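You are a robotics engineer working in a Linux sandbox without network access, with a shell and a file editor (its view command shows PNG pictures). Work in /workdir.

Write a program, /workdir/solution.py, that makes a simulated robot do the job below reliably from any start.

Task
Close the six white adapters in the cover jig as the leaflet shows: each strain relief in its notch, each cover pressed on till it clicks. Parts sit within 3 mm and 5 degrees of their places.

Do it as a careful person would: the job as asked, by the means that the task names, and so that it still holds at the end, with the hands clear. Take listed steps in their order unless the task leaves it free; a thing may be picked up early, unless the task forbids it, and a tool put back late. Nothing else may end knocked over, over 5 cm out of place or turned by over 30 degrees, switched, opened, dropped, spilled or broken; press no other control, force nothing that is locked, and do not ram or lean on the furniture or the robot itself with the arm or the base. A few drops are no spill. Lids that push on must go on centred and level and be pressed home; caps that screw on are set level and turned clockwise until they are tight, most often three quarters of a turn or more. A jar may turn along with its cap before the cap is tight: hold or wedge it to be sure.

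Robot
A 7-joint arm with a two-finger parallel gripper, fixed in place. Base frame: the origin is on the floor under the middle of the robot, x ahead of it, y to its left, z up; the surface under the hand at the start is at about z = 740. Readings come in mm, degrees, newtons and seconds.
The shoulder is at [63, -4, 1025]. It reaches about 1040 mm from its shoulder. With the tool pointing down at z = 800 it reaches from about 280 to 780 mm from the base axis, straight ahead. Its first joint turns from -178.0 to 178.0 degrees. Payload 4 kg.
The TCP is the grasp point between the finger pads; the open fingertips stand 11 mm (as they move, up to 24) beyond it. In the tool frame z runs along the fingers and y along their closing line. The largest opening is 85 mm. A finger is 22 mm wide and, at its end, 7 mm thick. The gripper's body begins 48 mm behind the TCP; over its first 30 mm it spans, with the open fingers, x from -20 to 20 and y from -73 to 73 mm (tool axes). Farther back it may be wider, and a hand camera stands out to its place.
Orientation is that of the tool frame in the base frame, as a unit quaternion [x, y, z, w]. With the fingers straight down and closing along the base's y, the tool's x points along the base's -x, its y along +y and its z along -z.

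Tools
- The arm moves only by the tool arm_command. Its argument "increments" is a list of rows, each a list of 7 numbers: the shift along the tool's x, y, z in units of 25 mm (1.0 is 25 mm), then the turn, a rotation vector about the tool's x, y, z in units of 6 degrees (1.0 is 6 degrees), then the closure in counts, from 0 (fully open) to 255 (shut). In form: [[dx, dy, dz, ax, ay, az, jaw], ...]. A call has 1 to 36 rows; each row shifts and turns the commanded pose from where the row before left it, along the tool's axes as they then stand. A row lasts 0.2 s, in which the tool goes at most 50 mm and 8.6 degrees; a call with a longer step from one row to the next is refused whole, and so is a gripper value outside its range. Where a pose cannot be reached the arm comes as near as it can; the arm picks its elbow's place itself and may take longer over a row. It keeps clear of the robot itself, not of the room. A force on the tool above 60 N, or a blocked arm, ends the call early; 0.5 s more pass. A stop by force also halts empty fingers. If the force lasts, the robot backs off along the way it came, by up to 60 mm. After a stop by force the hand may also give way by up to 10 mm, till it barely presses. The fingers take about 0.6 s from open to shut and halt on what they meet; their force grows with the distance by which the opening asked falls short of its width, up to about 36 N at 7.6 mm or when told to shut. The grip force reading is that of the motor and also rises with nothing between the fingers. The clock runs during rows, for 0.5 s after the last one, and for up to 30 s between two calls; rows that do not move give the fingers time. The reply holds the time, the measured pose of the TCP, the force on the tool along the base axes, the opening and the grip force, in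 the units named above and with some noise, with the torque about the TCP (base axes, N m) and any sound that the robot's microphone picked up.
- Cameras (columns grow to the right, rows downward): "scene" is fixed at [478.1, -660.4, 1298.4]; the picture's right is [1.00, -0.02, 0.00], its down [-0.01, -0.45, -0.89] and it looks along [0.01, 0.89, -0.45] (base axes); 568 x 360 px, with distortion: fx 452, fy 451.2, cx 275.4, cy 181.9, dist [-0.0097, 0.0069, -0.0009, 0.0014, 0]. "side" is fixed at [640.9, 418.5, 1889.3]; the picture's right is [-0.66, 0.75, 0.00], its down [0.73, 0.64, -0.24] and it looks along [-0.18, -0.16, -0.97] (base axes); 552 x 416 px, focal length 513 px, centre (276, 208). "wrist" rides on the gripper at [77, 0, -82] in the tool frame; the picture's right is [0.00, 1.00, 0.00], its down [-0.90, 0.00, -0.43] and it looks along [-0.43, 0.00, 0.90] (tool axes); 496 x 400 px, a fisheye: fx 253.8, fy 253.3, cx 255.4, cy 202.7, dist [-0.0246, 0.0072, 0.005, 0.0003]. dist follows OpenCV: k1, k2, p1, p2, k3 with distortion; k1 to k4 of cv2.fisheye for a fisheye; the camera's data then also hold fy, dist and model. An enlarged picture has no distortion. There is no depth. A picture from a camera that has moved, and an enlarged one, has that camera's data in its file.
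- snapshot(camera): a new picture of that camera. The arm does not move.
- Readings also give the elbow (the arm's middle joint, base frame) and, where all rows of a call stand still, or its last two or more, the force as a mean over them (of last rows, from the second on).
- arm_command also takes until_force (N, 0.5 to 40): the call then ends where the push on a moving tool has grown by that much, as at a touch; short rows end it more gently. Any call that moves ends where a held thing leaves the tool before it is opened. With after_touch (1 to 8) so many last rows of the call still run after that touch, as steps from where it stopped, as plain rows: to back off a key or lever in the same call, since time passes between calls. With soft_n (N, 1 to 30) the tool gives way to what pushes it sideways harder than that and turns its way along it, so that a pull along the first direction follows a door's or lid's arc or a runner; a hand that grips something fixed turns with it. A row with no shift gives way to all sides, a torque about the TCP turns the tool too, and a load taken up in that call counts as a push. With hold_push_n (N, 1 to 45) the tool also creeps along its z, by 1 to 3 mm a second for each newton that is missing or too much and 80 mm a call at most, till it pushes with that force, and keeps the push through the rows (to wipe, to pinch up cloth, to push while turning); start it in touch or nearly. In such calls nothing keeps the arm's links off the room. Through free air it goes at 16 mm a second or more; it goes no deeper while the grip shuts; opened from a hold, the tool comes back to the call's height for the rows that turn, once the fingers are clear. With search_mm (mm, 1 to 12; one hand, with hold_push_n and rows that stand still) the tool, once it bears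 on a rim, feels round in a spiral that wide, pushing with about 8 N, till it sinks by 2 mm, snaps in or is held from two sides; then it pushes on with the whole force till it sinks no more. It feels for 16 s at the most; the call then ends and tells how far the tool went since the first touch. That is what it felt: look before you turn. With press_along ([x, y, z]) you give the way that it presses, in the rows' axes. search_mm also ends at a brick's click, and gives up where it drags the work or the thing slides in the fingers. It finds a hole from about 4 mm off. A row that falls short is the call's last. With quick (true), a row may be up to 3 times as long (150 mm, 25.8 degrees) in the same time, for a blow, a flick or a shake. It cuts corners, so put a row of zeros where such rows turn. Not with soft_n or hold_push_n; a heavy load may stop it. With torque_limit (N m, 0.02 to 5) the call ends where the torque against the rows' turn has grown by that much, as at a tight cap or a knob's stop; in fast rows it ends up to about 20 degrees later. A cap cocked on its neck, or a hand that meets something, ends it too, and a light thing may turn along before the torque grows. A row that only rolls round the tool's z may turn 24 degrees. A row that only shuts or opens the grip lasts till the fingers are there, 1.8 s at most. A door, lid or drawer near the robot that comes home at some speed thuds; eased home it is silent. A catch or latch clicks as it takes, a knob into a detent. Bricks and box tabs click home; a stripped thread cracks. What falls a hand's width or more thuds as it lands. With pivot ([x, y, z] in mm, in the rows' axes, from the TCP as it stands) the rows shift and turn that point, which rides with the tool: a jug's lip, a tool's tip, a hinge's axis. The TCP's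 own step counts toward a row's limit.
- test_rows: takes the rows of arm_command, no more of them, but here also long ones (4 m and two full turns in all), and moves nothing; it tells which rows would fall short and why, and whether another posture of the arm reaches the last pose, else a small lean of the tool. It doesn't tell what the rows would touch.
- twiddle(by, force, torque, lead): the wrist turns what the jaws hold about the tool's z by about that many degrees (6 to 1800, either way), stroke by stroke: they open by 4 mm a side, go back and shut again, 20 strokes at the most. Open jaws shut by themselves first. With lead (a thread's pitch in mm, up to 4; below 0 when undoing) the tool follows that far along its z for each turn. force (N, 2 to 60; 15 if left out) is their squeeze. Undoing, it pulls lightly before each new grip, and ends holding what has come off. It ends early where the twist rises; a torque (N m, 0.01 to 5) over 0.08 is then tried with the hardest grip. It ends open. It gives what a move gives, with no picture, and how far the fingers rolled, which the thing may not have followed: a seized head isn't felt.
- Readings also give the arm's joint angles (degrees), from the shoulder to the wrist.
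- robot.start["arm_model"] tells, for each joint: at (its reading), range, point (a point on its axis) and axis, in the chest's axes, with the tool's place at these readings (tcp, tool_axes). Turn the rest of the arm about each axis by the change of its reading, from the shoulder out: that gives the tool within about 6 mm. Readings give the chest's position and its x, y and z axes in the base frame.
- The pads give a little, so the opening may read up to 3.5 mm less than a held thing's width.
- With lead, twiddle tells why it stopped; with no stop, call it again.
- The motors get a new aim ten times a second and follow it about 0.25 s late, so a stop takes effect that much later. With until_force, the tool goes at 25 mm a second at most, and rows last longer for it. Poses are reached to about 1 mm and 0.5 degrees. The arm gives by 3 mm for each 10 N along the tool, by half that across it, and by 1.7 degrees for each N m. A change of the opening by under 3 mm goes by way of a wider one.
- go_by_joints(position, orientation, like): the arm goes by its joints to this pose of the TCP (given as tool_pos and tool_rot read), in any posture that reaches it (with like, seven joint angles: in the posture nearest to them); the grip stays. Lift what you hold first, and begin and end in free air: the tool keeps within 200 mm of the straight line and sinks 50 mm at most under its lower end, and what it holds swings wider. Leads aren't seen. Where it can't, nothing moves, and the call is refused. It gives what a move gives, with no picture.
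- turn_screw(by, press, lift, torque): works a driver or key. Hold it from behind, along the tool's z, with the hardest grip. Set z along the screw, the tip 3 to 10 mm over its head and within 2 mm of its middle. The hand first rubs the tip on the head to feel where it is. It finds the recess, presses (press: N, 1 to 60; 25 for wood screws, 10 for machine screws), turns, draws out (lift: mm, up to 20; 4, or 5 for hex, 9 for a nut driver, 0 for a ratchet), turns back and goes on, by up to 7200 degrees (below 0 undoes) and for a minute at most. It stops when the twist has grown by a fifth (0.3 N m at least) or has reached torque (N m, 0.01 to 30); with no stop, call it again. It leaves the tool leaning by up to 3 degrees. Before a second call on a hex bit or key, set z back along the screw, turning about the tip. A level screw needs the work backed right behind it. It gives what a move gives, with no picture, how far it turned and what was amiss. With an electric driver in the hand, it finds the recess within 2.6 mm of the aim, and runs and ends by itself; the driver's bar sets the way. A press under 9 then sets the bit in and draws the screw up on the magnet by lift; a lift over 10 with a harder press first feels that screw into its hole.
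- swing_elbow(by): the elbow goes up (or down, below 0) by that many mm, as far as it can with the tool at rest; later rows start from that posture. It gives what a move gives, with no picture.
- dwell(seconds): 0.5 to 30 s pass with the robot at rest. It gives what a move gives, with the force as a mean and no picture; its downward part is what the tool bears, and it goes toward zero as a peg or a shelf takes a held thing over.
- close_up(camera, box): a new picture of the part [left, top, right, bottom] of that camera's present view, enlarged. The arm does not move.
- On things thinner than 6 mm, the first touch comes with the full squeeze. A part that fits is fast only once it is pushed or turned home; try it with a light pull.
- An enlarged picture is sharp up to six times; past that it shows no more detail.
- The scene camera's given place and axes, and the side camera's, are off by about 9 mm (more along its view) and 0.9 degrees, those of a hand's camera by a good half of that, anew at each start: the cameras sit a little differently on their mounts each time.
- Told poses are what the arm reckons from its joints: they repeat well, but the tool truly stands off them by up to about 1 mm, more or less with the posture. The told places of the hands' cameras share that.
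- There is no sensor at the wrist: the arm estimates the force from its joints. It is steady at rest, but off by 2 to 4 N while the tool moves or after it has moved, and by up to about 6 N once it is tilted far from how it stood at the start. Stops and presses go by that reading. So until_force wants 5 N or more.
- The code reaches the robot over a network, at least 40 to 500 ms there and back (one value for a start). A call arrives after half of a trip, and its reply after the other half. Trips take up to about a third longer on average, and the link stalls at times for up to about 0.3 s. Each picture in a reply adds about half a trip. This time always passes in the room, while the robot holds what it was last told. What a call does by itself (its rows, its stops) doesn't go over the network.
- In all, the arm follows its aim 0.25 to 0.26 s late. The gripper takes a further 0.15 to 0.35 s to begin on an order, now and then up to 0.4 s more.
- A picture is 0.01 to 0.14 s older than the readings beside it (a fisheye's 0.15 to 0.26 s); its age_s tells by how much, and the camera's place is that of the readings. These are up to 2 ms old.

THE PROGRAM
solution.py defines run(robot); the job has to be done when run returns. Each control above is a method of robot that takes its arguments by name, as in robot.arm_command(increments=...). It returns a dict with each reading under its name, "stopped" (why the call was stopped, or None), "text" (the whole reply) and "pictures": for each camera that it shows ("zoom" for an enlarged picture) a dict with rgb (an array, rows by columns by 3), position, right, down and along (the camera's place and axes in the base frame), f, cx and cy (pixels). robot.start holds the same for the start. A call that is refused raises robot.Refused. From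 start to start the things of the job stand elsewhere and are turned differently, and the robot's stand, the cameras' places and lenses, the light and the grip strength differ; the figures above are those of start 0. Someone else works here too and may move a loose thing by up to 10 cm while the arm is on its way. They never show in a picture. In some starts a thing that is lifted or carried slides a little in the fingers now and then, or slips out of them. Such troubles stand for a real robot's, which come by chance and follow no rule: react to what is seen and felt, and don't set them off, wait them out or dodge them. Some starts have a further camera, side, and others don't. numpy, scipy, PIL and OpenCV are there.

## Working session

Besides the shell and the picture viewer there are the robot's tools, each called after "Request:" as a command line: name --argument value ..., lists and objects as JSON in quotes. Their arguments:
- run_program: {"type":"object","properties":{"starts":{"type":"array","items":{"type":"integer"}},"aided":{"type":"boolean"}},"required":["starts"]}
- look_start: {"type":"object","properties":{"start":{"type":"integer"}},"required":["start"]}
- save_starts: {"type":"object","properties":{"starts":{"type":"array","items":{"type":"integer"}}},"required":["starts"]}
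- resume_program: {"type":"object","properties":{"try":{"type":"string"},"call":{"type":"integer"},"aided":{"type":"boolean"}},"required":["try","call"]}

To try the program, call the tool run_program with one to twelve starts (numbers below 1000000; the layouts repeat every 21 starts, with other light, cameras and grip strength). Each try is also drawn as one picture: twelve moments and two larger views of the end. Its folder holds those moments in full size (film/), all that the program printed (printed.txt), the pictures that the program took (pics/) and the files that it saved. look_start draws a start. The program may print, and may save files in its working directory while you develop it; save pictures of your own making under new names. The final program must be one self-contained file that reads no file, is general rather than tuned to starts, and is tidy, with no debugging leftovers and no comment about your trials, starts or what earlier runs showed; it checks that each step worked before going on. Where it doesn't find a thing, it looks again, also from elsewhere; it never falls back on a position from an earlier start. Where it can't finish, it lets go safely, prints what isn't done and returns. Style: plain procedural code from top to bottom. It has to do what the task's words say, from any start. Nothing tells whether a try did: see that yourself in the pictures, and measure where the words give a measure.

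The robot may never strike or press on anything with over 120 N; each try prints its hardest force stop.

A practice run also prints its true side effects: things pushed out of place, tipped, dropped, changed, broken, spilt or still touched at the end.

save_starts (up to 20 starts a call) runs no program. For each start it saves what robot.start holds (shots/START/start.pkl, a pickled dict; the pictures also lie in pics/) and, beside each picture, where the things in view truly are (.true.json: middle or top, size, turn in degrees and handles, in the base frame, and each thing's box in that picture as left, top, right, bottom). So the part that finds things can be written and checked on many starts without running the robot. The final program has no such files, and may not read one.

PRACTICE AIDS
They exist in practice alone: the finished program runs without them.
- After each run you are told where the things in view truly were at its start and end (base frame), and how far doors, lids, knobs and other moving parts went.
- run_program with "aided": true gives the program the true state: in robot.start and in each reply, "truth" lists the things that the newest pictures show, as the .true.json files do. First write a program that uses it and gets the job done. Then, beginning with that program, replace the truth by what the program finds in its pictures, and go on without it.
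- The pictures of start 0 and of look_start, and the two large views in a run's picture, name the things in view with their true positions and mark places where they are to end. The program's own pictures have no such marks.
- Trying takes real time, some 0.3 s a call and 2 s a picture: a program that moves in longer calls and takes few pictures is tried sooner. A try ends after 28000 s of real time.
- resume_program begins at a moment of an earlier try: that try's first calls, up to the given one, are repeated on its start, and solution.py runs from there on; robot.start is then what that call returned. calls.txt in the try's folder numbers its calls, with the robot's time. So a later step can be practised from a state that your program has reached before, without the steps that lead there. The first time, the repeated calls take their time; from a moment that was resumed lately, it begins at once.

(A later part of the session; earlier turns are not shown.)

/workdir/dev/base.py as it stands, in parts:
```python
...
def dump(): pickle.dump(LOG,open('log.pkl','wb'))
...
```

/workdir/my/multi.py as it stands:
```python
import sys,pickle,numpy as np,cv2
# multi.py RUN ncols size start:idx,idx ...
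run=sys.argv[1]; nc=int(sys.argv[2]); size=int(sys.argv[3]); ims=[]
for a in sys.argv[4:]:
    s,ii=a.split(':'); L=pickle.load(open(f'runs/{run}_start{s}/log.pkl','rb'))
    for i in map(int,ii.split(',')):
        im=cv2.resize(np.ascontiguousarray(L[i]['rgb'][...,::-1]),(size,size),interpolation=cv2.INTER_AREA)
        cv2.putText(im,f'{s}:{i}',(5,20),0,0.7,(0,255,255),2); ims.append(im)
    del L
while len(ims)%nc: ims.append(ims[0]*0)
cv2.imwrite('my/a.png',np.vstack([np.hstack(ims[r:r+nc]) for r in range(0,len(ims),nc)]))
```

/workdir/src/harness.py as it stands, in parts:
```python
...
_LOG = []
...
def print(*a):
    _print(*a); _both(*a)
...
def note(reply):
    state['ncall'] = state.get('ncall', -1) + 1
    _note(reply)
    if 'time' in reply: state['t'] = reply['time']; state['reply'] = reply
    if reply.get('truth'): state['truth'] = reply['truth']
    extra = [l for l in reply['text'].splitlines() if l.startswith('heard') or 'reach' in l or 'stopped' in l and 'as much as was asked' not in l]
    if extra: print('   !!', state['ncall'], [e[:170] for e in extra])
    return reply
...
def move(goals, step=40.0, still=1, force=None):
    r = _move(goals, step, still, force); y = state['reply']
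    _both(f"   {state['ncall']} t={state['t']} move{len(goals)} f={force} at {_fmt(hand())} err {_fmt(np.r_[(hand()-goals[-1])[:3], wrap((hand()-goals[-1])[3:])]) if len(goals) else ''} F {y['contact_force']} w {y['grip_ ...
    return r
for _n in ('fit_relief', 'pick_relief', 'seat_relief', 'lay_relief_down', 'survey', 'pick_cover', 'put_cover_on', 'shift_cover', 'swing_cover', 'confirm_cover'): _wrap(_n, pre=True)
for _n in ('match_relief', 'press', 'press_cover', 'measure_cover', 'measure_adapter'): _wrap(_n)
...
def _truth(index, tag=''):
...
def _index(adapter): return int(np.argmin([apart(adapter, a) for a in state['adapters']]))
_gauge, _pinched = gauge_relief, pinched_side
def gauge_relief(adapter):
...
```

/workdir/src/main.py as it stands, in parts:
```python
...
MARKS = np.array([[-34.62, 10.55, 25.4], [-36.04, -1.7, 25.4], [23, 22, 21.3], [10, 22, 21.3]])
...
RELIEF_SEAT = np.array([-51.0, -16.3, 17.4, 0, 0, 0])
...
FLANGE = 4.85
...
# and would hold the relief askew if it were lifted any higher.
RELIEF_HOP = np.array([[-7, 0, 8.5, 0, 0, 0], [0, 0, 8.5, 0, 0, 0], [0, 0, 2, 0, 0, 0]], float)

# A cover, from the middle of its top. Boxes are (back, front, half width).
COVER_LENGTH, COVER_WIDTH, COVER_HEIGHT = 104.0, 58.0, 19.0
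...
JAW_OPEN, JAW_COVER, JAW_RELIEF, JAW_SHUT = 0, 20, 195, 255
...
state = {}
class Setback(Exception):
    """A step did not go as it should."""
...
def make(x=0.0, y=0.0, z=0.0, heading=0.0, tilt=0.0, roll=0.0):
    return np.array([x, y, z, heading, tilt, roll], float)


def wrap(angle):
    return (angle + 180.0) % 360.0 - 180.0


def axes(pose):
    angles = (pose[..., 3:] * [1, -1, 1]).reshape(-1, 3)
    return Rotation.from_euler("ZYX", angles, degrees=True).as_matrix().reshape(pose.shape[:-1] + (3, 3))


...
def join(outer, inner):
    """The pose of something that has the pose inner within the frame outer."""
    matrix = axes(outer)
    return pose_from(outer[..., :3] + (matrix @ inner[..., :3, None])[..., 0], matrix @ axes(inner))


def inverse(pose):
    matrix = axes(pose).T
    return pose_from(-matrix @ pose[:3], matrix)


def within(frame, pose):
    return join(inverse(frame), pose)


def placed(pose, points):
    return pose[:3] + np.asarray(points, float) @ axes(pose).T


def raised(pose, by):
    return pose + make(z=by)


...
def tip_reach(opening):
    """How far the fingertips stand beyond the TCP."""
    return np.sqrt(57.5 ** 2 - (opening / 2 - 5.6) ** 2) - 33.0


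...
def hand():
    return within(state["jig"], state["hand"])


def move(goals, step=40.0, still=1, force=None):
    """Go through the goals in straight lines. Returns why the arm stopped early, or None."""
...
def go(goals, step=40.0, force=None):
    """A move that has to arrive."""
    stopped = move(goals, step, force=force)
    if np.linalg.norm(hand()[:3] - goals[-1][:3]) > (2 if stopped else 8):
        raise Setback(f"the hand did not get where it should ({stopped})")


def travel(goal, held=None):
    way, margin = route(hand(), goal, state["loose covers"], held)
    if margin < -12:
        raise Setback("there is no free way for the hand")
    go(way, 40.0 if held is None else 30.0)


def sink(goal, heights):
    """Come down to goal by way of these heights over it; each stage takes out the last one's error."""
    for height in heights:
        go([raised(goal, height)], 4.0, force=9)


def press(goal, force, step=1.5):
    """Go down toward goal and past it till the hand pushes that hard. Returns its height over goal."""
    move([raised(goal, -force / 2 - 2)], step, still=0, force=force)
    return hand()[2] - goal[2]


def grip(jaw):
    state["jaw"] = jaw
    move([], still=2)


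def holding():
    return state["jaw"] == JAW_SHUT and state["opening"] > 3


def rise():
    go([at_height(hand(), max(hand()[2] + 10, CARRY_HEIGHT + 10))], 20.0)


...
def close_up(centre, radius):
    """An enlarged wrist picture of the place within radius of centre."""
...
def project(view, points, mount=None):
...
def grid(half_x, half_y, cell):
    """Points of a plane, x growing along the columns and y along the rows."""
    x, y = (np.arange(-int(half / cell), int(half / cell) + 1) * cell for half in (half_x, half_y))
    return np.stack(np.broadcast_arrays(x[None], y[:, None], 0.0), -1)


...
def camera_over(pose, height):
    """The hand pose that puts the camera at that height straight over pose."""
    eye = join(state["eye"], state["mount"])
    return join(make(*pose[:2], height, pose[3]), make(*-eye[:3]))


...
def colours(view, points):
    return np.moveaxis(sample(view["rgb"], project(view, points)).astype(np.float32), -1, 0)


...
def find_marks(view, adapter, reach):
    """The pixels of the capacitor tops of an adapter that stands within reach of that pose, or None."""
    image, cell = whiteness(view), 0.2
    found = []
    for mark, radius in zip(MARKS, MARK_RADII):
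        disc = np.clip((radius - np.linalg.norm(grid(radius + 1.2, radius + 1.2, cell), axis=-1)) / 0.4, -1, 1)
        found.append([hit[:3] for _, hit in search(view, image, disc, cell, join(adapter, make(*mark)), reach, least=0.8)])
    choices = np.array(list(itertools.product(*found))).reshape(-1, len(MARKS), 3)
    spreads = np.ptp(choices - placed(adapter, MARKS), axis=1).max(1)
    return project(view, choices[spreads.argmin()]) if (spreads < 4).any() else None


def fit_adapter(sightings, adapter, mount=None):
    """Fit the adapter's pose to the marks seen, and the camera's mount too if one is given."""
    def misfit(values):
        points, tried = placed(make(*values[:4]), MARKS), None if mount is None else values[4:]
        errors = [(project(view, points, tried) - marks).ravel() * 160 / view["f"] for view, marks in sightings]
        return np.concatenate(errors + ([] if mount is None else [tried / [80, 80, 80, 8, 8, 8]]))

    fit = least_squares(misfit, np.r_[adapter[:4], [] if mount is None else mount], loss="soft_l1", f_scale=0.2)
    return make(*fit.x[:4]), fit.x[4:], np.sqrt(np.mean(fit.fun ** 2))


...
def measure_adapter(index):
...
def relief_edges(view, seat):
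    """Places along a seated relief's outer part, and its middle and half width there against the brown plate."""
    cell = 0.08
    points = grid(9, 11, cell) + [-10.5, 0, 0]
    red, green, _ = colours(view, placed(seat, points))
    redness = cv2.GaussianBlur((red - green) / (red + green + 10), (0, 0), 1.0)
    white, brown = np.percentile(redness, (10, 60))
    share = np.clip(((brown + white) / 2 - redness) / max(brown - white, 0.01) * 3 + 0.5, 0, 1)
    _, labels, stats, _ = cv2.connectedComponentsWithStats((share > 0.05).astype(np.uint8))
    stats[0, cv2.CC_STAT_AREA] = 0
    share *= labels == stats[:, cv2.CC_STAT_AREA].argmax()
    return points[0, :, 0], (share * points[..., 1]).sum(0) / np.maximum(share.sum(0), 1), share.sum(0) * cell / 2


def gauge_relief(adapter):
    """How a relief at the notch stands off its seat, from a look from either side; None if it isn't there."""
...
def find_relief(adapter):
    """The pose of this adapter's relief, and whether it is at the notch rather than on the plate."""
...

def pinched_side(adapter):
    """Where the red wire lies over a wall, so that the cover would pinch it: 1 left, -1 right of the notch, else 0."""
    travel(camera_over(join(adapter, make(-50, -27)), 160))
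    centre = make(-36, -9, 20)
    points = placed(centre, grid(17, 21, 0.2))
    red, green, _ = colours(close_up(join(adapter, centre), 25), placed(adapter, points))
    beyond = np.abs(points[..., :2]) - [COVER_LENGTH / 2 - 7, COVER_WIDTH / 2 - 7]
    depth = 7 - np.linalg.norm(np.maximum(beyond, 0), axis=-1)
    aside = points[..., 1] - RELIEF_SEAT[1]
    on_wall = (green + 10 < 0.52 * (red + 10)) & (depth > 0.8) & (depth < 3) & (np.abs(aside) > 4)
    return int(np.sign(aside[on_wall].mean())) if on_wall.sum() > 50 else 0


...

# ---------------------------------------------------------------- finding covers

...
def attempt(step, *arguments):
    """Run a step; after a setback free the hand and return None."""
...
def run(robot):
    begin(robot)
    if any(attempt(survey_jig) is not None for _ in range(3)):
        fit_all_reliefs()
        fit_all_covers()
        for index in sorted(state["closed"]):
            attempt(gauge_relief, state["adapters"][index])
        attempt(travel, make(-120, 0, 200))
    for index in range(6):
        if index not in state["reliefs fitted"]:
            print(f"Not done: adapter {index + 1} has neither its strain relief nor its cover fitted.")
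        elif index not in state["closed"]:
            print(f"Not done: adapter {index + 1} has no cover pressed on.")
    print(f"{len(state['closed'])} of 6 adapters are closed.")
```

```bash
cd /workdir; python3 - <<'E'
import pickle,numpy as np
L=pickle.load(open('runs/028_start9/log.pkl','rb'))
for v in L:
    if 'truth' in v and v['n'] in (65,70,75,79,83,88,92,97,101,124,127,130,168,170): print(v['n'],v['call'],[(t['name'][-6:],t['centre'],t['tilt']) for t in v['truth'] if 'relief' in t['name']], len(v['truth']))
E
grep -n "t=788.4" -A 22 runs/028_start14/moves.txt | cut -c1-210; grep -n "t=740.8" -A 12 runs/028_start14/moves.txt | cut -c1-210
```

```text
65 291 [('relief', [250.0, 437.0, 756.0], 18), ('relief', [311.0, 379.0, 756.0], 15), ('relief', [387.0, 326.0, 765.0], 1), ('relief', [434.0, 249.0, 753.0], 0), ('relief', [491.0, 193.0, 753.0], 0), ('relief', [555.0, 129.0, 753.0], 0)] 16
70 312 [('relief', [250.0, 437.0, 756.0], 18), ('relief', [311.0, 379.0, 756.0], 15), ('relief', [387.0, 326.0, 765.0], 1), ('relief', [447.0, 266.0, 765.0], 0), ('relief', [491.0, 193.0, 753.0], 0), ('relief', [555.0, 129.0, 753.0], 0)] 16
75 333 [('relief', [250.0, 437.0, 756.0], 18), ('relief', [311.0, 379.0, 756.0], 15), ('relief', [387.0, 326.0, 765.0], 1), ('relief', [447.0, 266.0, 765.0], 0), ('relief', [509.0, 205.0, 765.0], 0), ('relief', [555.0, 129.0, 753.0], 0)] 16
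79 349 [('relief', [250.0, 437.0, 756.0], 18), ('relief', [311.0, 379.0, 756.0], 15), ('relief', [387.0, 326.0, 765.0], 1), ('relief', [447.0, 266.0, 765.0], 0), ('relief', [509.0, 205.0, 765.0], 0), ('relief', [570.0, 145.0, 770.0], 1)] 16
83 373 [('relief', [264.0, 448.0, 768.0], 16), ('relief', [311.0, 379.0, 756.0], 15), ('relief', [387.0, 326.0, 765.0], 1), ('relief', [447.0, 266.0, 765.0], 0), ('relief', [509.0, 205.0, 765.0], 0), ('relief', [558.0, 134.0, 754.0], 7)] 16
88 399 [('relief', [264.0, 448.0, 771.0], 21), ('relief', [311.0, 379.0, 756.0], 15), ('relief', [387.0, 326.0, 765.0], 1), ('relief', [447.0, 266.0, 765.0], 0), ('relief', [509.0, 205.0, 765.0], 0), ('relief', [558.0, 134.0, 754.0], 7)] 16
92 423 [('relief', [250.0, 435.0, 758.0], 31), ('relief', [325.0, 387.0, 767.0], 13), ('relief', [387.0, 326.0, 765.0], 1), ('relief', [447.0, 266.0, 765.0], 0), ('relief', [509.0, 205.0, 765.0], 0), ('relief', [558.0, 134.0, 754.0], 7)] 16
97 449 [('relief', [250.0, 435.0, 758.0], 31), ('relief', [324.0, 387.0, 774.0], 18), ('relief', [387.0, 326.0, 765.0], 1), ('relief', [447.0, 266.0, 765.0], 0), ('relief', [509.0, 205.0, 765.0], 0), ('relief', [558.0, 134.0, 754.0], 7)] 16
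101 473 [('relief', [250.0, 435.0, 758.0], 31), ('relief', [311.0, 376.0, 757.0], 25), ('relief', [387.0, 326.0, 765.0], 1), ('relief', [447.0, 266.0, 765.0], 0), ('relief', [509.0, 205.0, 765.0], 0), ('relief', [570.0, 144.0, 766.0], 7)] 16
124 593 [('relief', [263.0, 448.0, 775.0], 29), ('relief', [311.0, 376.0, 757.0], 25), ('relief', [387.0, 326.0, 765.0], 1), ('relief', [447.0, 266.0, 765.0], 0), ('relief', [509.0, 205.0, 765.0], 0), ('relief', [556.0, 135.0, 757.0], 23)] 16
127 612 [('relief', [250.0, 435.0, 759.0], 39), ('relief', [324.0, 386.0, 775.0], 23), ('relief', [387.0, 326.0, 765.0], 1), ('relief', [447.0, 266.0, 765.0], 0), ('relief', [509.0, 205.0, 765.0], 0), ('relief', [556.0, 135.0, 757.0], 23)] 16
130 631 [('relief', [250.0, 435.0, 759.0], 39), ('relief', [310.0, 374.0, 758.0], 31), ('relief', [387.0, 326.0, 765.0], 1), ('relief', [447.0, 266.0, 765.0], 0), ('relief', [509.0, 205.0, 765.0], 0), ('relief', [567.0, 143.0, 774.0], 21)] 16
168 724 [('relief', [250.0, 435.0, 759.0], 39), ('relief', [310.0, 374.0, 758.0], 31), ('relief', [387.0, 326.0, 765.0], 8), ('relief', [447.0, 266.0, 765.0], 0), ('relief', [509.0, 205.0, 765.0], 7), ('relief', [556.0, 130.0, 758.0], 30)] 16
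170 728 [('relief', [250.0, 435.0, 759.0], 39), ('relief', [310.0, 374.0, 758.0], 31), ('relief', [387.0, 326.0, 765.0], 8), ('relief', [447.0, 266.0, 765.0], 0), ('relief', [509.0, 205.0, 765.0], 7), ('relief', [556.0, 130.0, 758.0], 30)] 16
626:   494 t=788.4 move3 f=None at [-49.84 -329.74 214.55 -15 24.15 -0.04] err [0.16 0.26 -0.45 0 0.15 -0.04] F [3.0, -0.3, 0.1] w 84.8 j [5, 39, -7, 72, -5, 47, 22] 
627-measure_cover ([160.22 -300.09 11 -78 -0 0]) -> [163.86 -299.63 8.77 -79.41 -0 -0]
628-measure_cover ([64.29 -629.04 39 96 -0 0]) -> None
629-survey (-1) -> ([0.33 -131.16 37.26 -1.81 -3.12 1.45], [163.86 -299.63 8.77 -79.41 -0 -0])
630-free_spot  -> [-20 -340 11 0 0 0]
631:== shift_cover ([0.33 -131.16 37.26 -1.81 -3.12 1.45], [0 0 5.02 0 -0 0], [-20 -340 11 0 0 0]) t=788.4 call 497
632:== pick_cover ([0.33 -131.16 37.26 -1.81 -3.12 1.45], [0 0 5.02 0 -0 0]) t=788.4 call 497
633-   498 t=793.3 move3 f=None at [-0.34 -131.29 97.15 -1.49 -3.43 1.62] err [-0.93 -0 -0.12 0.31 -0.31 0.17] F [0.8, -0.9, -0.5] w 78.8 j [30, 59, -3, 47, 2, 78, 12] 
634-measure_cover ([0.33 -131.16 37.26 -1.81 -3.12 1.45]) -> [-0.26 -133.91 38.55 -1.75 -3.03 1.63]
635-   500 t=795.1 move1 f=None at [0.51 -133.7 73.55 -2.11 -3.18 1.62] err [0.51 0.37 -0.02 -0.37 -0.15 -0.01] F [1.7, -0.6, -0.5] w 78.8 j [29, 60, -3, 48, 2, 75, 12] 
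636-   501 t=797.2 move1 f=9 at [-0.2 -134.12 55.75 -1.62 -2.88 1.15] err [-0.2 -0.06 0.18 0.13 0.15 -0.48] F [1.0, -0.3, -0.6] w 78.8 j [29, 61, -3, 50, 2, 72, 12] 
637-   502 t=799.0 move1 f=9 at [0.29 -134.62 47.25 -1.49 -2.7 2.19] err [0.29 -0.55 3.68 0.26 0.32 0.56] F [1.0, -0.7, 5.3] w 79.2 j [29, 62, -3, 50, 1, 71, 13] 
638-   503 t=801.0 move0 f=None at [2.56 -133.35 51.45 -1.5 -2.15 2.34] err  F [0.2, 1.8, 10.3] w 58.4 j [29, 62, -3, 50, 1, 71, 13] 
639-pick_cover ([0.33 -131.16 37.26 -1.81 -3.12 1.45], [0 0 5.02 0 -0 0]) -> [-0.16 0 -8.74 -0.27 -0.31 -0]
640-   504 t=803.9 move3 f=None at [-22.64 -341.19 67.25 0.01 -0.6 -0.25] err [-2.75 -1.19 -6.75 -0.26 -0.91 -0.25] F [0.9, -0.8, 0.5] w 59.6 j [13, 70, -3, 28, 3, 83, 31] 
641-   505 t=805.6 move1 f=None at [-18.19 -342.96 51.05 0.31 1.07 0.17] err [1.7 -2.96 16.31 0.04 0.75 0.18] F [-0.8, -0.7, 17.3] w 58.0 j [12, 70, -3, 30, 2, 79, 31] 
642-Setback: the hand did not get where it should (None)
643-   506 t=807.1 move1 f=7 at [-17.91 -343.39 49.65 0.31 1.32 0.19] err [0.28 -0.42 57.65 -0 0.26 0.02] F [-0.9, 0.0, 1.5] w 58.0 j [12, 70, -4, 30, 2, 78, 31] STOP
644-   507 t=808.8 move0 f=None at [-17.91 -343.25 48.85 0.41 1.32 0.19] err  F [0.4, -0.5, 0.2] w 78.8 j [12, 70, -4, 31, 2, 78, 31] 
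645-   508 t=810.3 move1 f=None at [-17.06 -342.97 84.55 0.41 1.32 0.19] err [0.85 0.28 0.55 0 0 0] F [0.7, 0.1, 0.0] w 78.8 j [12, 69, -4, 27, 2, 83, 31] 
646-== survey (0) t=810.3 call 508
647-   509 t=813.5 move3 f=None at [-129.53 0.15 215.65 -0.11 7.77 -0.12] err [0.47 0.15 0.65 -0.11 -0.23 -0.12] F [2.7, 0.0, 0.9] w 84.8 j [37, 24, -7, 92, 3, 56, 0] 
648-measure_cover ([-25.33 -272.39 51 -6 -0 0]) -> None
649-   512 t=817.2 move3 f=None at [-49.76 -0.3 214.85 -0.15 24.17 0.12] err [0.24 -0.3 -0.15 -0.15 0.17 0.12] F [2.1, 0.5, 1.4] w 84.8 j [36, 25, -7, 96, 3, 35, 0] 
650-measure_cover ([-21.76 -273.34 51 -6 -0 0]) -> None
651-survey (0) -> ()
652-== fit_relief (3) t=817.2 call 514
653-   515 t=821.3 move3 f=None at [-80.45 -30.29 91.75 -0.82 0.04 0.11] err [-0.78 -0.16 -0.06 0.34 0.04 0.11] F [1.5, 1.5, -1.3] w 84.8 j [36, 44, -5, 82, 4, 55, 2] 
654-   517 t=822.8 move3 f=None at [-78.48 -5.05 116.65 -1.33 0.15 0.06] err [0.68 0.09 -0.16 -0.17 0.15 0.06] F [2.0, 0.8, -0.2] w 84.8 j [39, 42, -5, 80, 4, 58, -1] 
583:   454 t=740.8 move0 f=None at [-58.97 -399.23 16.35 -19.58 -0.22 0.05] err  F [0.6, 1.4, 2.6] w 58.0 j [8, 73, -1, 30, 1, 77, 17] 
584-pick_cover ([-59.4 -399.42 10 -19.62 0 0], [0 0 5.02 0 -0 0]) -> [-0.03 -0 -4.91 0.01 0.22 -0]
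585:== put_cover_on ([-0.03 -0 -4.91 0.01 0.22 -0], 4) t=740.8 call 454
586-   455 t=744.5 move3 f=None at [-5.43 -129.87 74.65 -0.2 -0.26 -0.02] err [-0.41 0.74 -0.13 0 -0.03 -0.02] F [1.6, 0.6, 0.6] w 58.0 j [29, 57, -4, 57, 4, 67, 12] 
587-measure_cover ([-5.48 -129.87 69.74 -0.19 -0.03 -0.02], 8, 0, (0, -5)) -> [-5.99 -129.12 68.49 -0.15 -0.42 -0.05]
588-      held [-0.54 0.75 -6.16 0.05 -0.16 -0.03]
589-   457 t=746.4 move1 f=9 at [-4.79 -131.64 68.15 -0.2 0.36 -0.03] err [-0.25 -0.27 0.13 0.04 0.2 -0.06] F [2.1, 0.4, -1.6] w 58.0 j [29, 57, -4, 58, 4, 65, 12] 
590-   458 t=747.8 move1 f=9 at [-4.65 -131.64 61.35 -0.2 0.07 0.47] err [-0.11 -0.27 0.33 0.04 -0.1 0.43] F [0.7, 0.4, 0.9] w 58.0 j [28, 57, -5, 58, 4, 65, 12] 
591-measure_cover ([-5.19 -130.83 55.2 -0.15 -0.1 0.43], 8, 0, (0, -5)) -> [-5.03 -130.96 55.35 -0.2 -0.05 0.39]
592-      held [-0.39 0.63 -6.01 0 -0.11 -0.08]
593-   460 t=750.3 move1 f=9 at [-3.24 -130.65 61.05 -0.1 0.77 0.05] err [1.45 0.59 8.18 0.09 0.65 -0.02] F [-1.0, -1.0, -0.4] w 58.0 j [29, 57, -4, 59, 4, 64, 12] STOP
594-Setback: the hand did not get where it should (stopped in row 5: the force on the tool changed by as much as was asked; the commanded pose now lies on the row's line, as far along as the tool got)
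595-   461 t=751.7 move1 f=7 at [-2.17 -130.44 59.85 -0.1 0.77 0.05] err [1.06 0.21 67.85 0 0 0] F [-0.3, -0.2, -0.6] w 58.0 j [29, 57, -4, 58, 4, 64, 12] STOP
596-   462 t=753.4 move0 f=None at [-3.09 -131.07 60.35 -0.1 0.77 0.05] err  F [-0.1, -0.6, -0.6] w 78.8 j [29, 57, -4, 58, 4, 64, 12] 
597-   463 t=754.9 move1 f=None at [-2.81 -130.93 84.35 -0.1 0.77 0.05] err [0.28 0.14 0.35 0 0 0] F [0.3, -0.3, -0.6] w 78.8 j [29, 56, -5, 57, 4, 67, 12] 
```

```bash
cd /workdir; python3 my/multi.py 028 4 400 12:16,17,18,19 19:55,56,57,58 12:22,23,24,25 9:28,29,30,24
```

```text
(no output)
```

View /workdir/my/a.png

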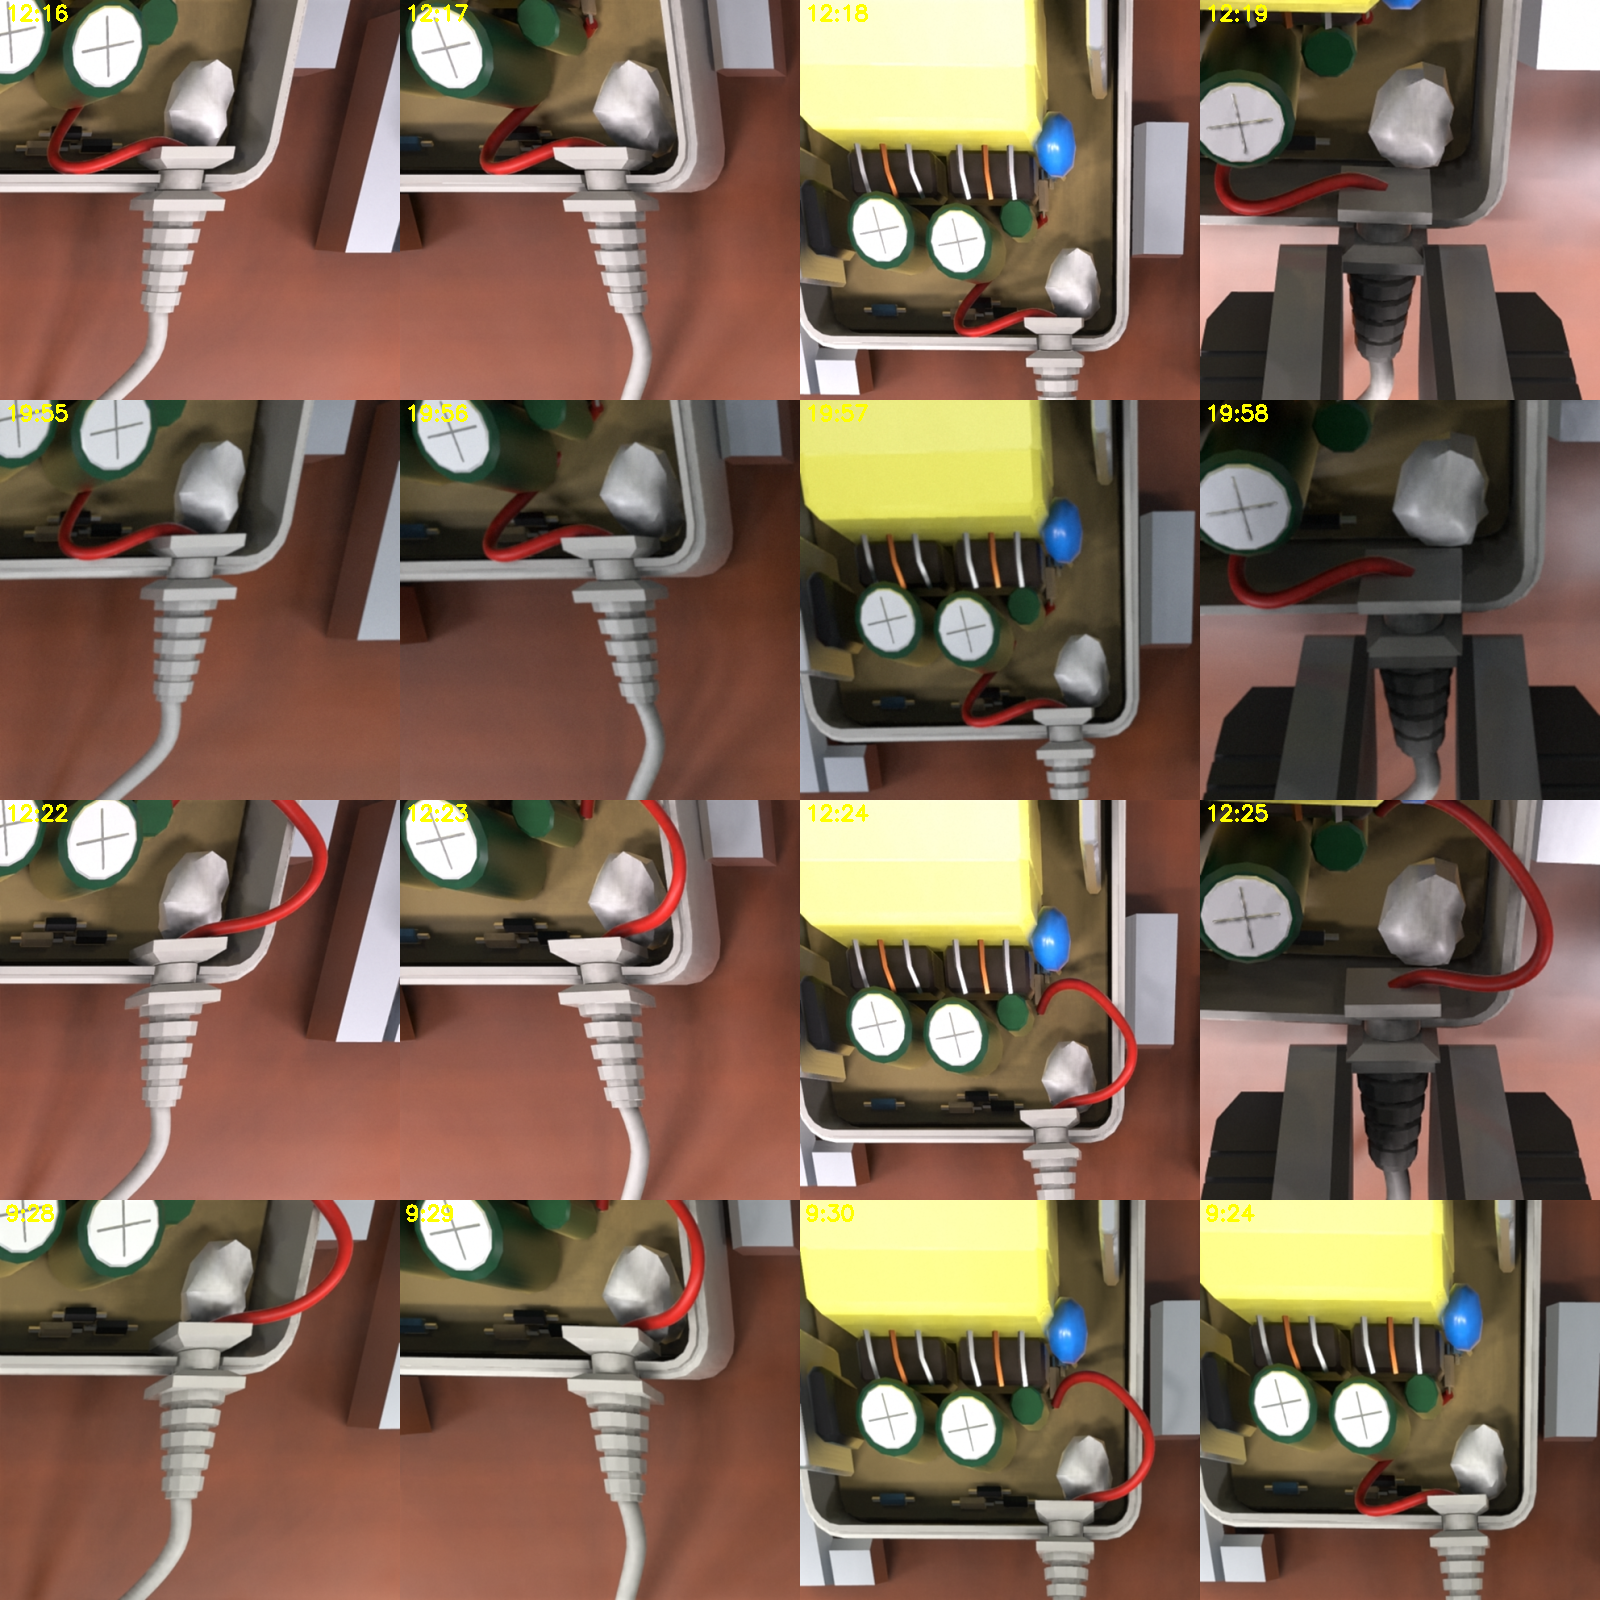

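```bash
cd /workdir; python3 - <<'E'
import re,glob,numpy as np
np.set_printoptions(precision=1,suppress=True,linewidth=200)
for s in (0,2,4,5,6,9,10,12,14,16,19):
    out=[]; cur=None
    for l in open(f'runs/028_start{s}/moves.txt'):
        m=re.match(r'== put_cover_on \(\[(.*?)\]',l)
        if m: cur=[np.array(m.group(1).split(),float)]; out.append(cur)
        m=re.match(r'\s+held \[(.*?)\]',l)
        if m and cur is not None: cur.append(np.array(m.group(1).split(),float))
    print(s,' '.join('|'+' '.join(f'{np.abs(b-a).max():.1f}' for a,b in zip(c,c[1:])) for c in out))
E
grep -h "^Setback" runs/028_start*/printed.txt | sed 's/adapter [0-9]/adapter N/' | cut -c1-70 | sort | uniq -c; grep -h "heard" runs/028_start*/printed.txt | sed 's/.*heard/heard/' | sort | uniq -c
for s in 2 4 10; do grep -h "^measure_cover" runs/028_start$s/printed.txt | grep -v "(0, -5)" | grep -- "37\.[0-9]* .*->" | sed -E 's/measure_cover //' | head -6 | cut -c1-120; done
```

```text
0 |0.6 0.3 0.2 |1.4 0.3 0.2 |0.7 0.3 0.3 |0.8 0.6 0.4 |0.9 0.3 0.5
2 |0.8 0.5 0.3 |4.9 0.3 0.1 |1.4 0.3 0.3 |0.9 0.3 0.3 |1.3 0.3 0.6 |5.1 0.3 0.6
4 |1.4 0.4 0.6 |1.5 0.5 0.6 |1.1 0.3 0.2 |1.5 0.2 0.4 |1.6 0.7 0.7 |1.1 0.8 0.8
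5 |0.6 0.5 0.6 |1.2 0.6 0.6 |0.7 0.5 0.8 |6.1 0.3 0.2 |1.2 0.2 0.2 |0.4 0.4 0.7
6 |0.5 0.3 0.2 |0.7 0.4 0.4 |0.4 0.7 0.2 |1.7 0.3 0.2 |0.5 0.5 0.5 |0.9 0.2 0.3
9 |0.6 0.3 0.2 |7.2 0.3 0.2 |1.0 0.6 0.6
10 |0.4 0.5 0.6 |1.3 0.3 0.4 |0.5 0.2 0.3 |1.4 0.4 0.4 |0.6 0.6 0.4 |0.8 0.4 0.4
12 |1.2 0.7 0.7
14 |0.9 0.5 0.2 |0.7 0.4 0.5 |0.9 0.6 0.1 |3.0 0.3 0.3 |1.2 0.2
16 |0.4 0.5 0.5 |1.0 0.5 0.3 |0.9 0.3 0.3 |0.7 0.5 0.3 |0.4 0.3 0.5
19 |0.7 0.5 0.2 |3.8 0.4 0.2 |3.6 0.6 0.4 |0.6 0.4 0.4
      1 Setback: a cover is no longer where it was
     29 Setback: a strain relief caught on its way into the notch
      3 Setback: a strain relief was not found
     68 Setback: adapter N was not found in its place
     20 Setback: no cover can be taken as it lies
      3 Setback: the hand camera could not be calibrated
      5 Setback: the hand did not get where it should (None)
      1 Setback: the hand did not get where it should (stopped in row 5: the f
     22 Setback: the strain relief of adapter N does not sit rightly
     52 heard: snap']
([-4.13 213.96 37.59 -0.34 -0 0]) -> [-4.04 213.78 37.16 -0.42 -0.29 -0.2]
([-3.8 128.2 37.66 0.12 -0 0]) -> [-3.52 128.08 37.38 0.09 -0.43 0.51]
([-4.2 42.34 37.73 0.41 -0 0]) -> [-4.11 42.15 37.34 0.18 -0.34 -0.31]
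([-5.13 -129.72 37.76 0.09 -0 0]) -> [-4.66 -129.54 37.59 0.11 -0.26 -0.68]
([-3.83 -43.17 37.79 0.23 -0 0]) -> [-3.9 -42.91 37.05 0.21 -0.19 1.08]
([-6.55 215.19 37.84 0.13 -0 0]) -> [-6.49 214.51 37.03 -0 -0.29 -0.77]
([-5.19 43.65 37.65 -0.17 -0 0]) -> [-4.76 43.5 37.18 -0.19 -0.31 0.17]
([-3.04 -215.1 37.82 0.29 -0 0]) -> [-3.55 -215.52 37.58 0.56 -0 0.36]
([-3.54 -128.56 37.86 -0.02 -0 0]) -> [-3.45 -128.49 37.46 -0.19 -0.15 -0.14]
([-4.38 -43.09 37.89 0.13 -0 0]) -> [-4.14 -43.53 37.31 0.34 0.21 0.63]
([-3.91 214.87 37.75 0.1 -0 0]) -> [-3.25 214.76 37.17 0.06 -0.05 -1.27]
([-4.05 128.9 37.87 -0.17 -0 0]) -> [-3.94 129.02 37.21 -0.28 -0.22 0.28]
([-3.96 43.15 37.85 -0.36 -0 0]) -> [-3.85 43.1 37.34 -0.19 0.07 -0.15]
([-4.64 -215.71 37.9 -0.12 -0 0]) -> [-4.42 -215.62 36.84 -0.08 0.56 -0.1]
([-4.85 -129.41 37.88 -0.17 -0 0]) -> [-4.67 -129.51 37.36 0.19 -0.13 0.69]
```

```bash
cd /workdir; python3 my/multi.py 028 4 400 0:115,116 5:128,129 10:138,139,142,143 16:159,160 6:136,137
```

```text
(no output)
```

View /workdir/my/a.png

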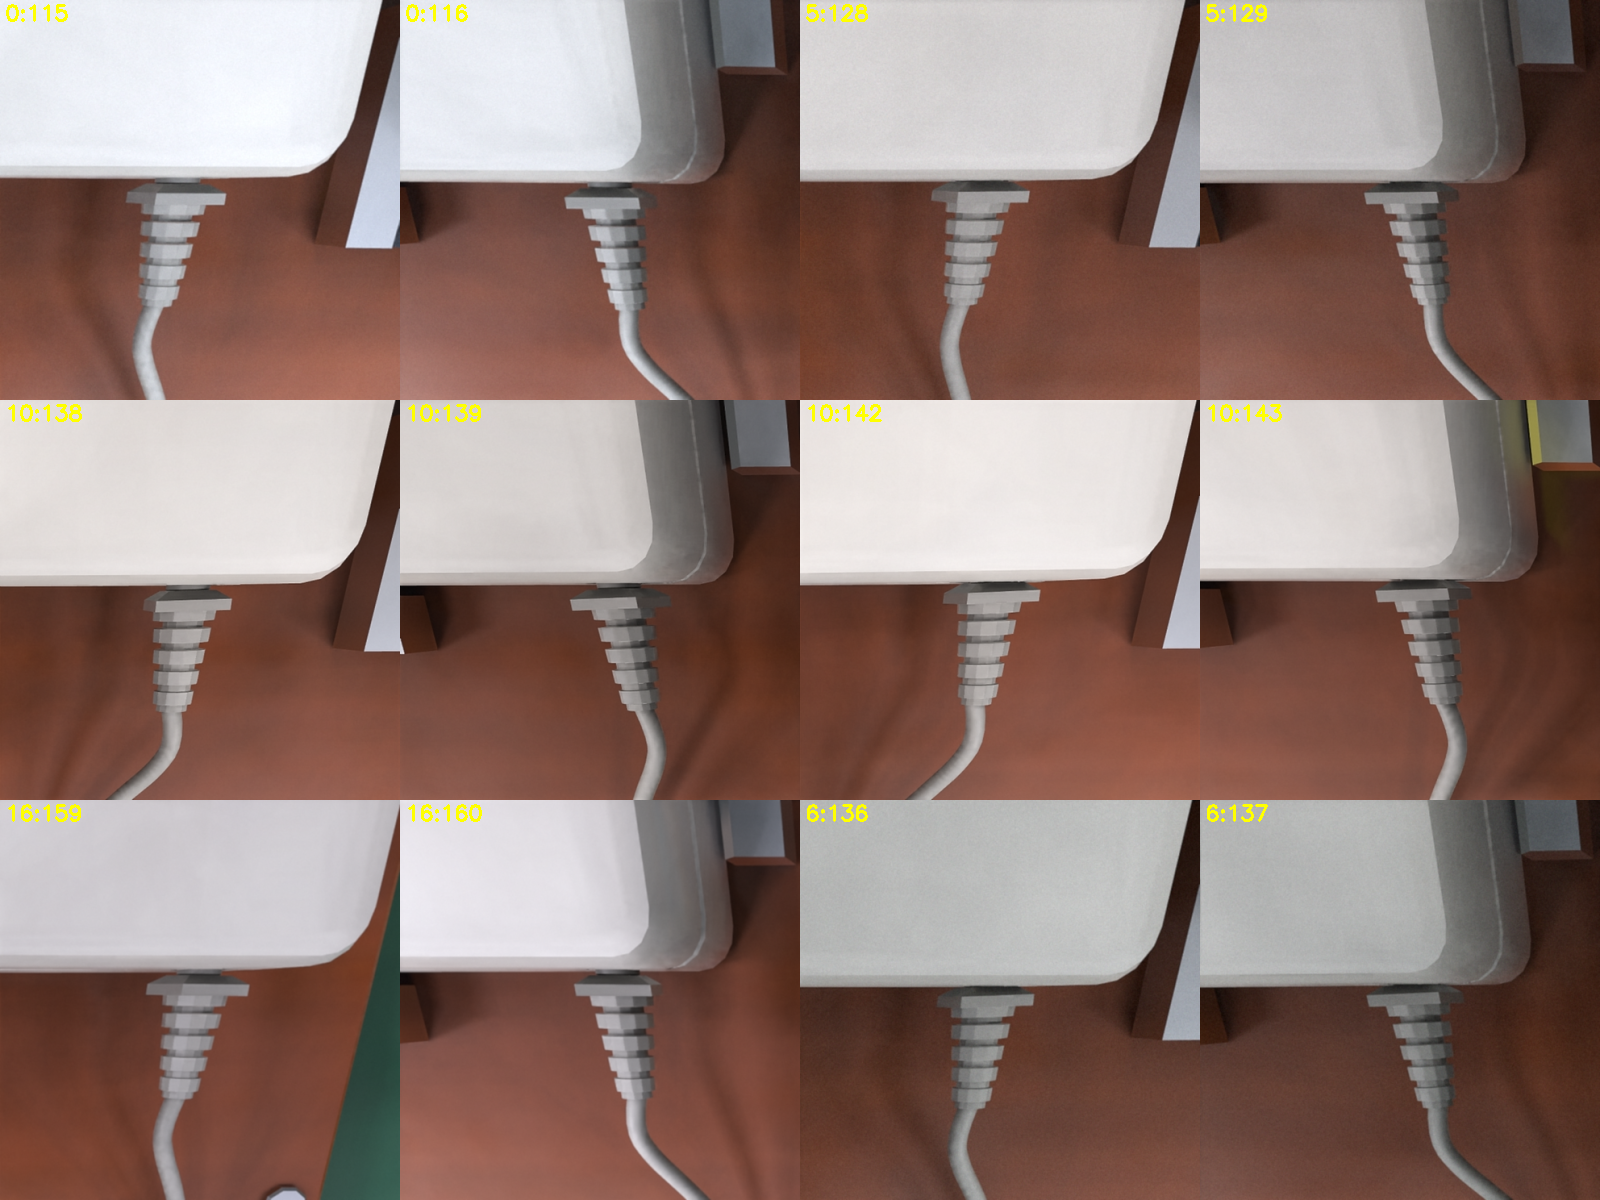

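```bash
cd /workdir; cat > my/mkg.py <<'E'
# collect gauge view pairs with truth -> my/gauges.pkl
import sys,pickle,numpy as np,glob
sys.path.insert(0,'src'); import main as m
out=[]
for d in sys.argv[1:]:
    L=pickle.load(open(d+'/log.pkl','rb'))
    for v in L:
        if 'tag' in v and v['tag'][1][:5] in('cover','gauge') and 'truth' in v:
            i=v['tag'][0]; a=v['adapters'][i]
            for t in v['truth']:
                p=m.placed(m.inverse(m.join(v['jig'],a)),np.array(t['centre']))
                if 'relief' in t['name'] and np.hypot(p[0]+58,p[1]+16)<5 and t['tilt']<12:
                    out.append((d[-7:],v['n'],v['tag'][1][:5],[L[v['n']-1],v],a,t['tilt'],m.wrap(t['yaw']+90-v['jig'][3]-a[3])))
pickle.dump(out,open('my/gauges.pkl','wb')); print(len(out))
E
python3 my/mkg.py runs/028_start{0,2,4,5,6,9,10,12,14,16,19}
cat > my/t8.py <<'E'
import sys,pickle,numpy as np,cv2
sys.path.insert(0,'src'); import main as m
from main import *
G=pickle.load(open('my/gauges.pkl','rb'))
def edges(view,seat,frac,gain,blur):
    cell=0.08
    points=grid(9,11,cell)+[-10.5,0,0]
    red,green,_=colours(view,placed(seat,points))
    redness=cv2.GaussianBlur((red-green)/(red+green+10),(0,0),blur)
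    white,brown=np.percentile(redness,(10,60))
    share=np.clip((white+frac*(brown-white)-redness)/max(brown-white,0.01)*gain+0.5,0,1)
    _,labels,stats,_=cv2.connectedComponentsWithStats((share>0.05).astype(np.uint8))
    stats[0,cv2.CC_STAT_AREA]=0
    share*=labels==stats[:,cv2.CC_STAT_AREA].argmax()
    return points[0,:,0],(share*points[...,1]).sum(0)/np.maximum(share.sum(0),1),share.sum(0)*cell/2
m.travel=lambda *a:None; m.camera_over=lambda *a:None
for frac,gain,blur in ((0.5,3,1),(0.6,4,1),(0.7,6,1),(0.7,6,1.5),(0.8,8,1.5)):
    m.relief_edges=lambda v,s:edges(v,s,frac,gain,blur)
    R=[]
    for d,n,kind,views,a,tilt,yaw in G:
        m.state.update(jig=views[0]['jig'],mount=views[0]['mount']); it=iter(views); m.close_up=lambda *a:next(it)
        g=m.gauge_relief(a)
        if g is not None: R.append((kind=='cover',np.hypot(g[4],g[5])-tilt,g[3]-yaw,g[5],tilt))
    R=np.array(R); c=R[:,0]>0
    print(frac,gain,blur,len(R),'cover+ %.1f %.1f  cover- %.1f %.1f  open %.1f %.1f yaw %.1f %.1f'%(*[f(R[k,1]) for k in (c&(R[:,3]>0),c&(R[:,3]<0),~c) for f in (np.mean,np.std)],R[:,2].mean(),R[:,2].std()))
E
python3 my/t8.py
```

```text
136
0.5 3 1 136 cover+ 1.6 1.3  cover- -0.2 0.8  open 0.4 2.4 yaw 0.0 0.3
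0.6 4 1 136 cover+ 0.6 0.9  cover- -0.1 0.7  open 0.3 2.0 yaw 0.1 0.3
0.7 6 1 136 cover+ 0.4 0.8  cover- -0.0 0.7  open 0.3 1.6 yaw 0.1 0.3
0.7 6 1.5 136 cover+ 0.4 0.8  cover- -0.0 0.7  open 0.3 1.5 yaw 0.1 0.3
0.8 8 1.5 135 cover+ 0.2 0.8  cover- 0.1 0.7  open 0.3 1.3 yaw 0.1 0.3
```

```bash
cd /workdir; cp src/main.py src/main_v2.py; python3 - <<'E'
p='/workdir/src/main.py'; s=open(p).read()
def sub(a,b):
    global s
    assert s.count(a)==1,(s.count(a),a)
    s=s.replace(a,b)
def cut(a,b,new):
    global s
    i=s.index(a); j=s.index(b,i); s=s[:i]+new+s[j:]
sub('''(0, 0), 1.0)
    white, brown = np.percentile(redness, (10, 60))
    share = np.clip(((brown + white) / 2 - redness) / max(brown - white, 0.01) * 3 + 0.5, 0, 1)''','''(0, 0), 1.2)
    white, brown = np.percentile(redness, (10, 60))
    share = np.clip(5 - 6 * (redness - white) / max(brown - white, 0.01), 0, 1)''')
cut('    choices = np.array(list(itertools.product(*found)))','def fit_adapter','''    expected = placed(adapter, MARKS)[:, :2] @ [1, 1j]
    for choice in map(np.array, itertools.product(*found)):
        seen = choice[:, :2] @ [1, 1j]
        scale, shift = np.polyfit(expected, seen, 1)
        if abs(scale - 1) < 0.2 and np.abs(scale * expected + shift - seen).max() < 1.2:
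            return project(view, choice)
    return None


''')
cut('def pinched_side','# ---------------------------------------------------------------- finding covers','''def wire_on_wall(adapter):
    """Whether the red wire lies over the right wall, where the cover would pinch it."""
    travel(camera_over(join(adapter, make(-50, -27)), 160))
    centre = make(-36, -9, 20)
    points = placed(centre, grid(17, 21, 0.2))
    red, green, _ = colours(close_up(join(adapter, centre), 25), placed(adapter, points))
    beyond = np.abs(points[..., :2]) - [COVER_LENGTH / 2 - 7, COVER_WIDTH / 2 - 7]
    depth = 7 - np.linalg.norm(np.maximum(beyond, 0), axis=-1)
    wall = (depth > 0.8) & (depth < 3) & (points[..., 1] < RELIEF_SEAT[1] - 4)
    return (wall & (green + 10 < 0.52 * (red + 10))).sum() > 50


def tuck_wire(adapter):
    """Sweep the wire in over the right wall with shut fingertips."""
    start, end = (join(adapter, make(-35.5, y, 21 + tip_reach(0))) for y in (-44, -22))
    state["jaw"] = JAW_SHUT
    travel(raised(start, 28))
    sink(start, (8, 0))
    move([end], 2.0, force=9)
    rise()


def sits_rightly(error, limit):
    angle = np.degrees(Rotation.from_matrix(axes(error)).magnitude())
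    return angle < limit and np.hypot(*error[1:3]) < 2


def pick_relief(relief):
    """Take a relief by the sides of its outer flange. Returns its pose in the hand."""
    grasp = join(relief, make(-13.4, 0, tip_reach(2 * FLANGE) - 2.8))
    state["jaw"] = JAW_RELIEF
    travel(raised(grasp, 34))
    sink(grasp, (10, 4, 0))
    held = within(hand(), relief) * [1, 0, 1, 0, 0, 0]
    grip(JAW_SHUT)
    if not 6.5 < state["opening"] < 11.5:
        grip(JAW_RELIEF)
        raise Setback("the fingers missed a strain relief")
    return held


def feed_path(relief):
    """A relief's way from the plate to just over its notch, reckoned from its seat.

    It first goes low to the wall, to the right of the notch. That feeds the wire through
    the notch, so that it arches to the left inside, clear of the walls.
    """
    return np.vstack([make(-20, -7, -8), make(-7.5, -5, -7), RELIEF_HOP])


def seat_relief(relief, adapter):
    """Bring a relief from the plate into its notch, feeling for the place where the wall enters its groove."""
    seat = join(adapter, RELIEF_SEAT)
    held = pick_relief(relief)
    way = join(join(seat, feed_path(within(seat, relief))), inverse(held))
    go([raised(hand(), 3), way[0]], 4.0)
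    go(way[1:], 2.0)
    if not holding():
        raise Setback("a strain relief slipped out of the fingers")
    for ahead in (0, -1, 1, -2, 2):
        goal = join(join(seat, make(ahead)), inverse(held))
        go([raised(goal, 6)], 2.0)
        if press(goal, 7, 0.7) < 1.3:
            break
    grip(JAW_RELIEF)
    rise()


def square_relief(adapter, error):
    """Take a seated relief by its flange, which squares it; if it is pitched, bend its lead back too."""
    seat = join(adapter, RELIEF_SEAT)
    bend = -np.sign(error[4]) * LEAD_SPRING if abs(error[4]) > 2.5 else 0
    lean_back = max(0, error[4] - bend) if bend else 0
    held = pick_relief(join(seat, make(0, *error[1:3] * [1, bend != 0], tilt=lean_back)))
    if bend:
        go([join(join(seat, make(tilt=lean_back - error[4] + tilt)), inverse(held)) for tilt in (bend, 0)], 2.0)
    grip(JAW_RELIEF)
    rise()


def straighten_relief(adapter, limit):
    """Look at a seated relief, and square it till it is within limit degrees of its place."""
    for tries_left in (3, 2, 1, 0):
        error = gauge_relief(adapter)
        if error is None:
            raise Setback("a strain relief is not in its notch")
        if sits_rightly(error, limit if tries_left else max(limit, 5)):
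            return
        if tries_left:
            square_relief(adapter, error)
    raise Setback("a strain relief stays askew in its notch")


def fit_relief(index):
    """Seat this adapter's relief so that its cover can go on."""
    adapter = measure_adapter(index)
    relief, at_notch = find_relief(adapter)
    if not at_notch:
        seat_relief(relief, adapter)
    for _ in range(3):
        if not wire_on_wall(adapter):
            straighten_relief(adapter, 6)
            return state["reliefs fitted"].add(index)
        tuck_wire(adapter)
    raise Setback(f"the wire of adapter {index + 1} stays on the wall")


''')
sub('''RELIEF_HOP = np.array([[-7, 0, 8.5, 0, 0, 0], [0, 0, 8.5, 0, 0, 0], [0, 0, 2, 0, 0, 0]], float)
''','''RELIEF_HOP = np.array([[-7, 0, 8.5, 0, 0, 0], [0, 0, 8.5, 0, 0, 0]], float)
LEAD_SPRING = 14.0
''')
sub('''            attempt(gauge_relief, state["adapters"][index])''','''            attempt(straighten_relief, state["adapters"][index], 3)''')
open(p,'w').write(s)

p='/workdir/src/harness.py'; s=open(p).read()
sub("'seat_relief', 'lay_relief_down', ","'seat_relief', 'square_relief', 'tuck_wire', ")
cut('_gauge, _pinched','_mc = ','''_gauge, _pinched = gauge_relief, wire_on_wall
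def gauge_relief(adapter):
    g = _gauge(adapter); i = _index(adapter)
    _truth(i, ('cover ' if i in state['closed'] else 'gauge ') + f"{None if g is None else np.round(g, 1)}"); return g
def wire_on_wall(adapter):
    r = _pinched(adapter); _LOG[-1]['tag'] = (_index(adapter), f'wire {int(r)}')
    if r: print('@', _index(adapter), 'wire', r)
    return r
''')
sub("    if reply.get('truth')","    state['stop'] = reply.get('stopped')\n    if reply.get('truth')")
sub("{'STOP' if r else ''}","{'STOP ' + r[:18] if r else ''}")
open(p,'w').write(s)
E
cat > src/x7.py <<'E'

# experiment: vary the feed and the yaw overshoot
_seed = [0]
def feed_path(relief):
    i = _index(hand() + make(70, 16))
    aside = (0, 3.5, 7, 10, 13, 7)[(i + _seed[0]) % 6]
    over = (0, 8, 16)[(i // 2 + _seed[0] // 6) % 3] if relief[3] < 0 else 0
    print('@', i, 'feed aside', aside, 'over', over)
    extra = [RELIEF_HOP[1] + make(heading=-over), RELIEF_HOP[1]] if over else []
    return np.vstack([make(-20, -aside, -8), make(-7.5, -0.7 * aside, -7), RELIEF_HOP] + extra)
_run7 = _run
def _run(robot):
    _seed[0] = int(robot.start['pictures']['wrist']['rgb'].sum()) % 18
    _run7(robot)
E
cat src/main.py src/harness.py src/x7.py > solution.py; python3 -c "import solution"; rm -f moves.txt
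python3 - <<'E'
import sys,pickle,numpy as np
sys.path.insert(0,'/workdir/src'); import main as m
for s in (7,2):
  L=pickle.load(open(f'/workdir/runs/028_start{s}/log.pkl','rb'))
  for v in L[5:14]:
    m.state.update(jig=v['jig'],mount=v['mount']*0,hand=v['hand']); r=m.find_marks(v,v['adapters'][2],20); print(r is not None,end=' ')
  print()
E
cat > sum.sh <<'E'
#!/bin/bash
# short account of the given run folders
for d in "$@"; do echo "#### $d"; grep -E '^@|Setb|heard|^press.*, (7, 0.7|8|22, 1|30)\)|^== (shift|swing|put|tuck|square)|Not done|closed\.|^jig|Error|clicked|!!' $d/printed.txt | sed -E 's/^press \(\[[^]]*\], /press /; s/^== put_cover_on \(\[[^]]*\], /== put /; s/^== (square|tuck).* t=/== \1 t=/' | cut -c1-${W:-150}; done
E
```

```text
True True True True True True True True True 
True True True True True True True True True 
```

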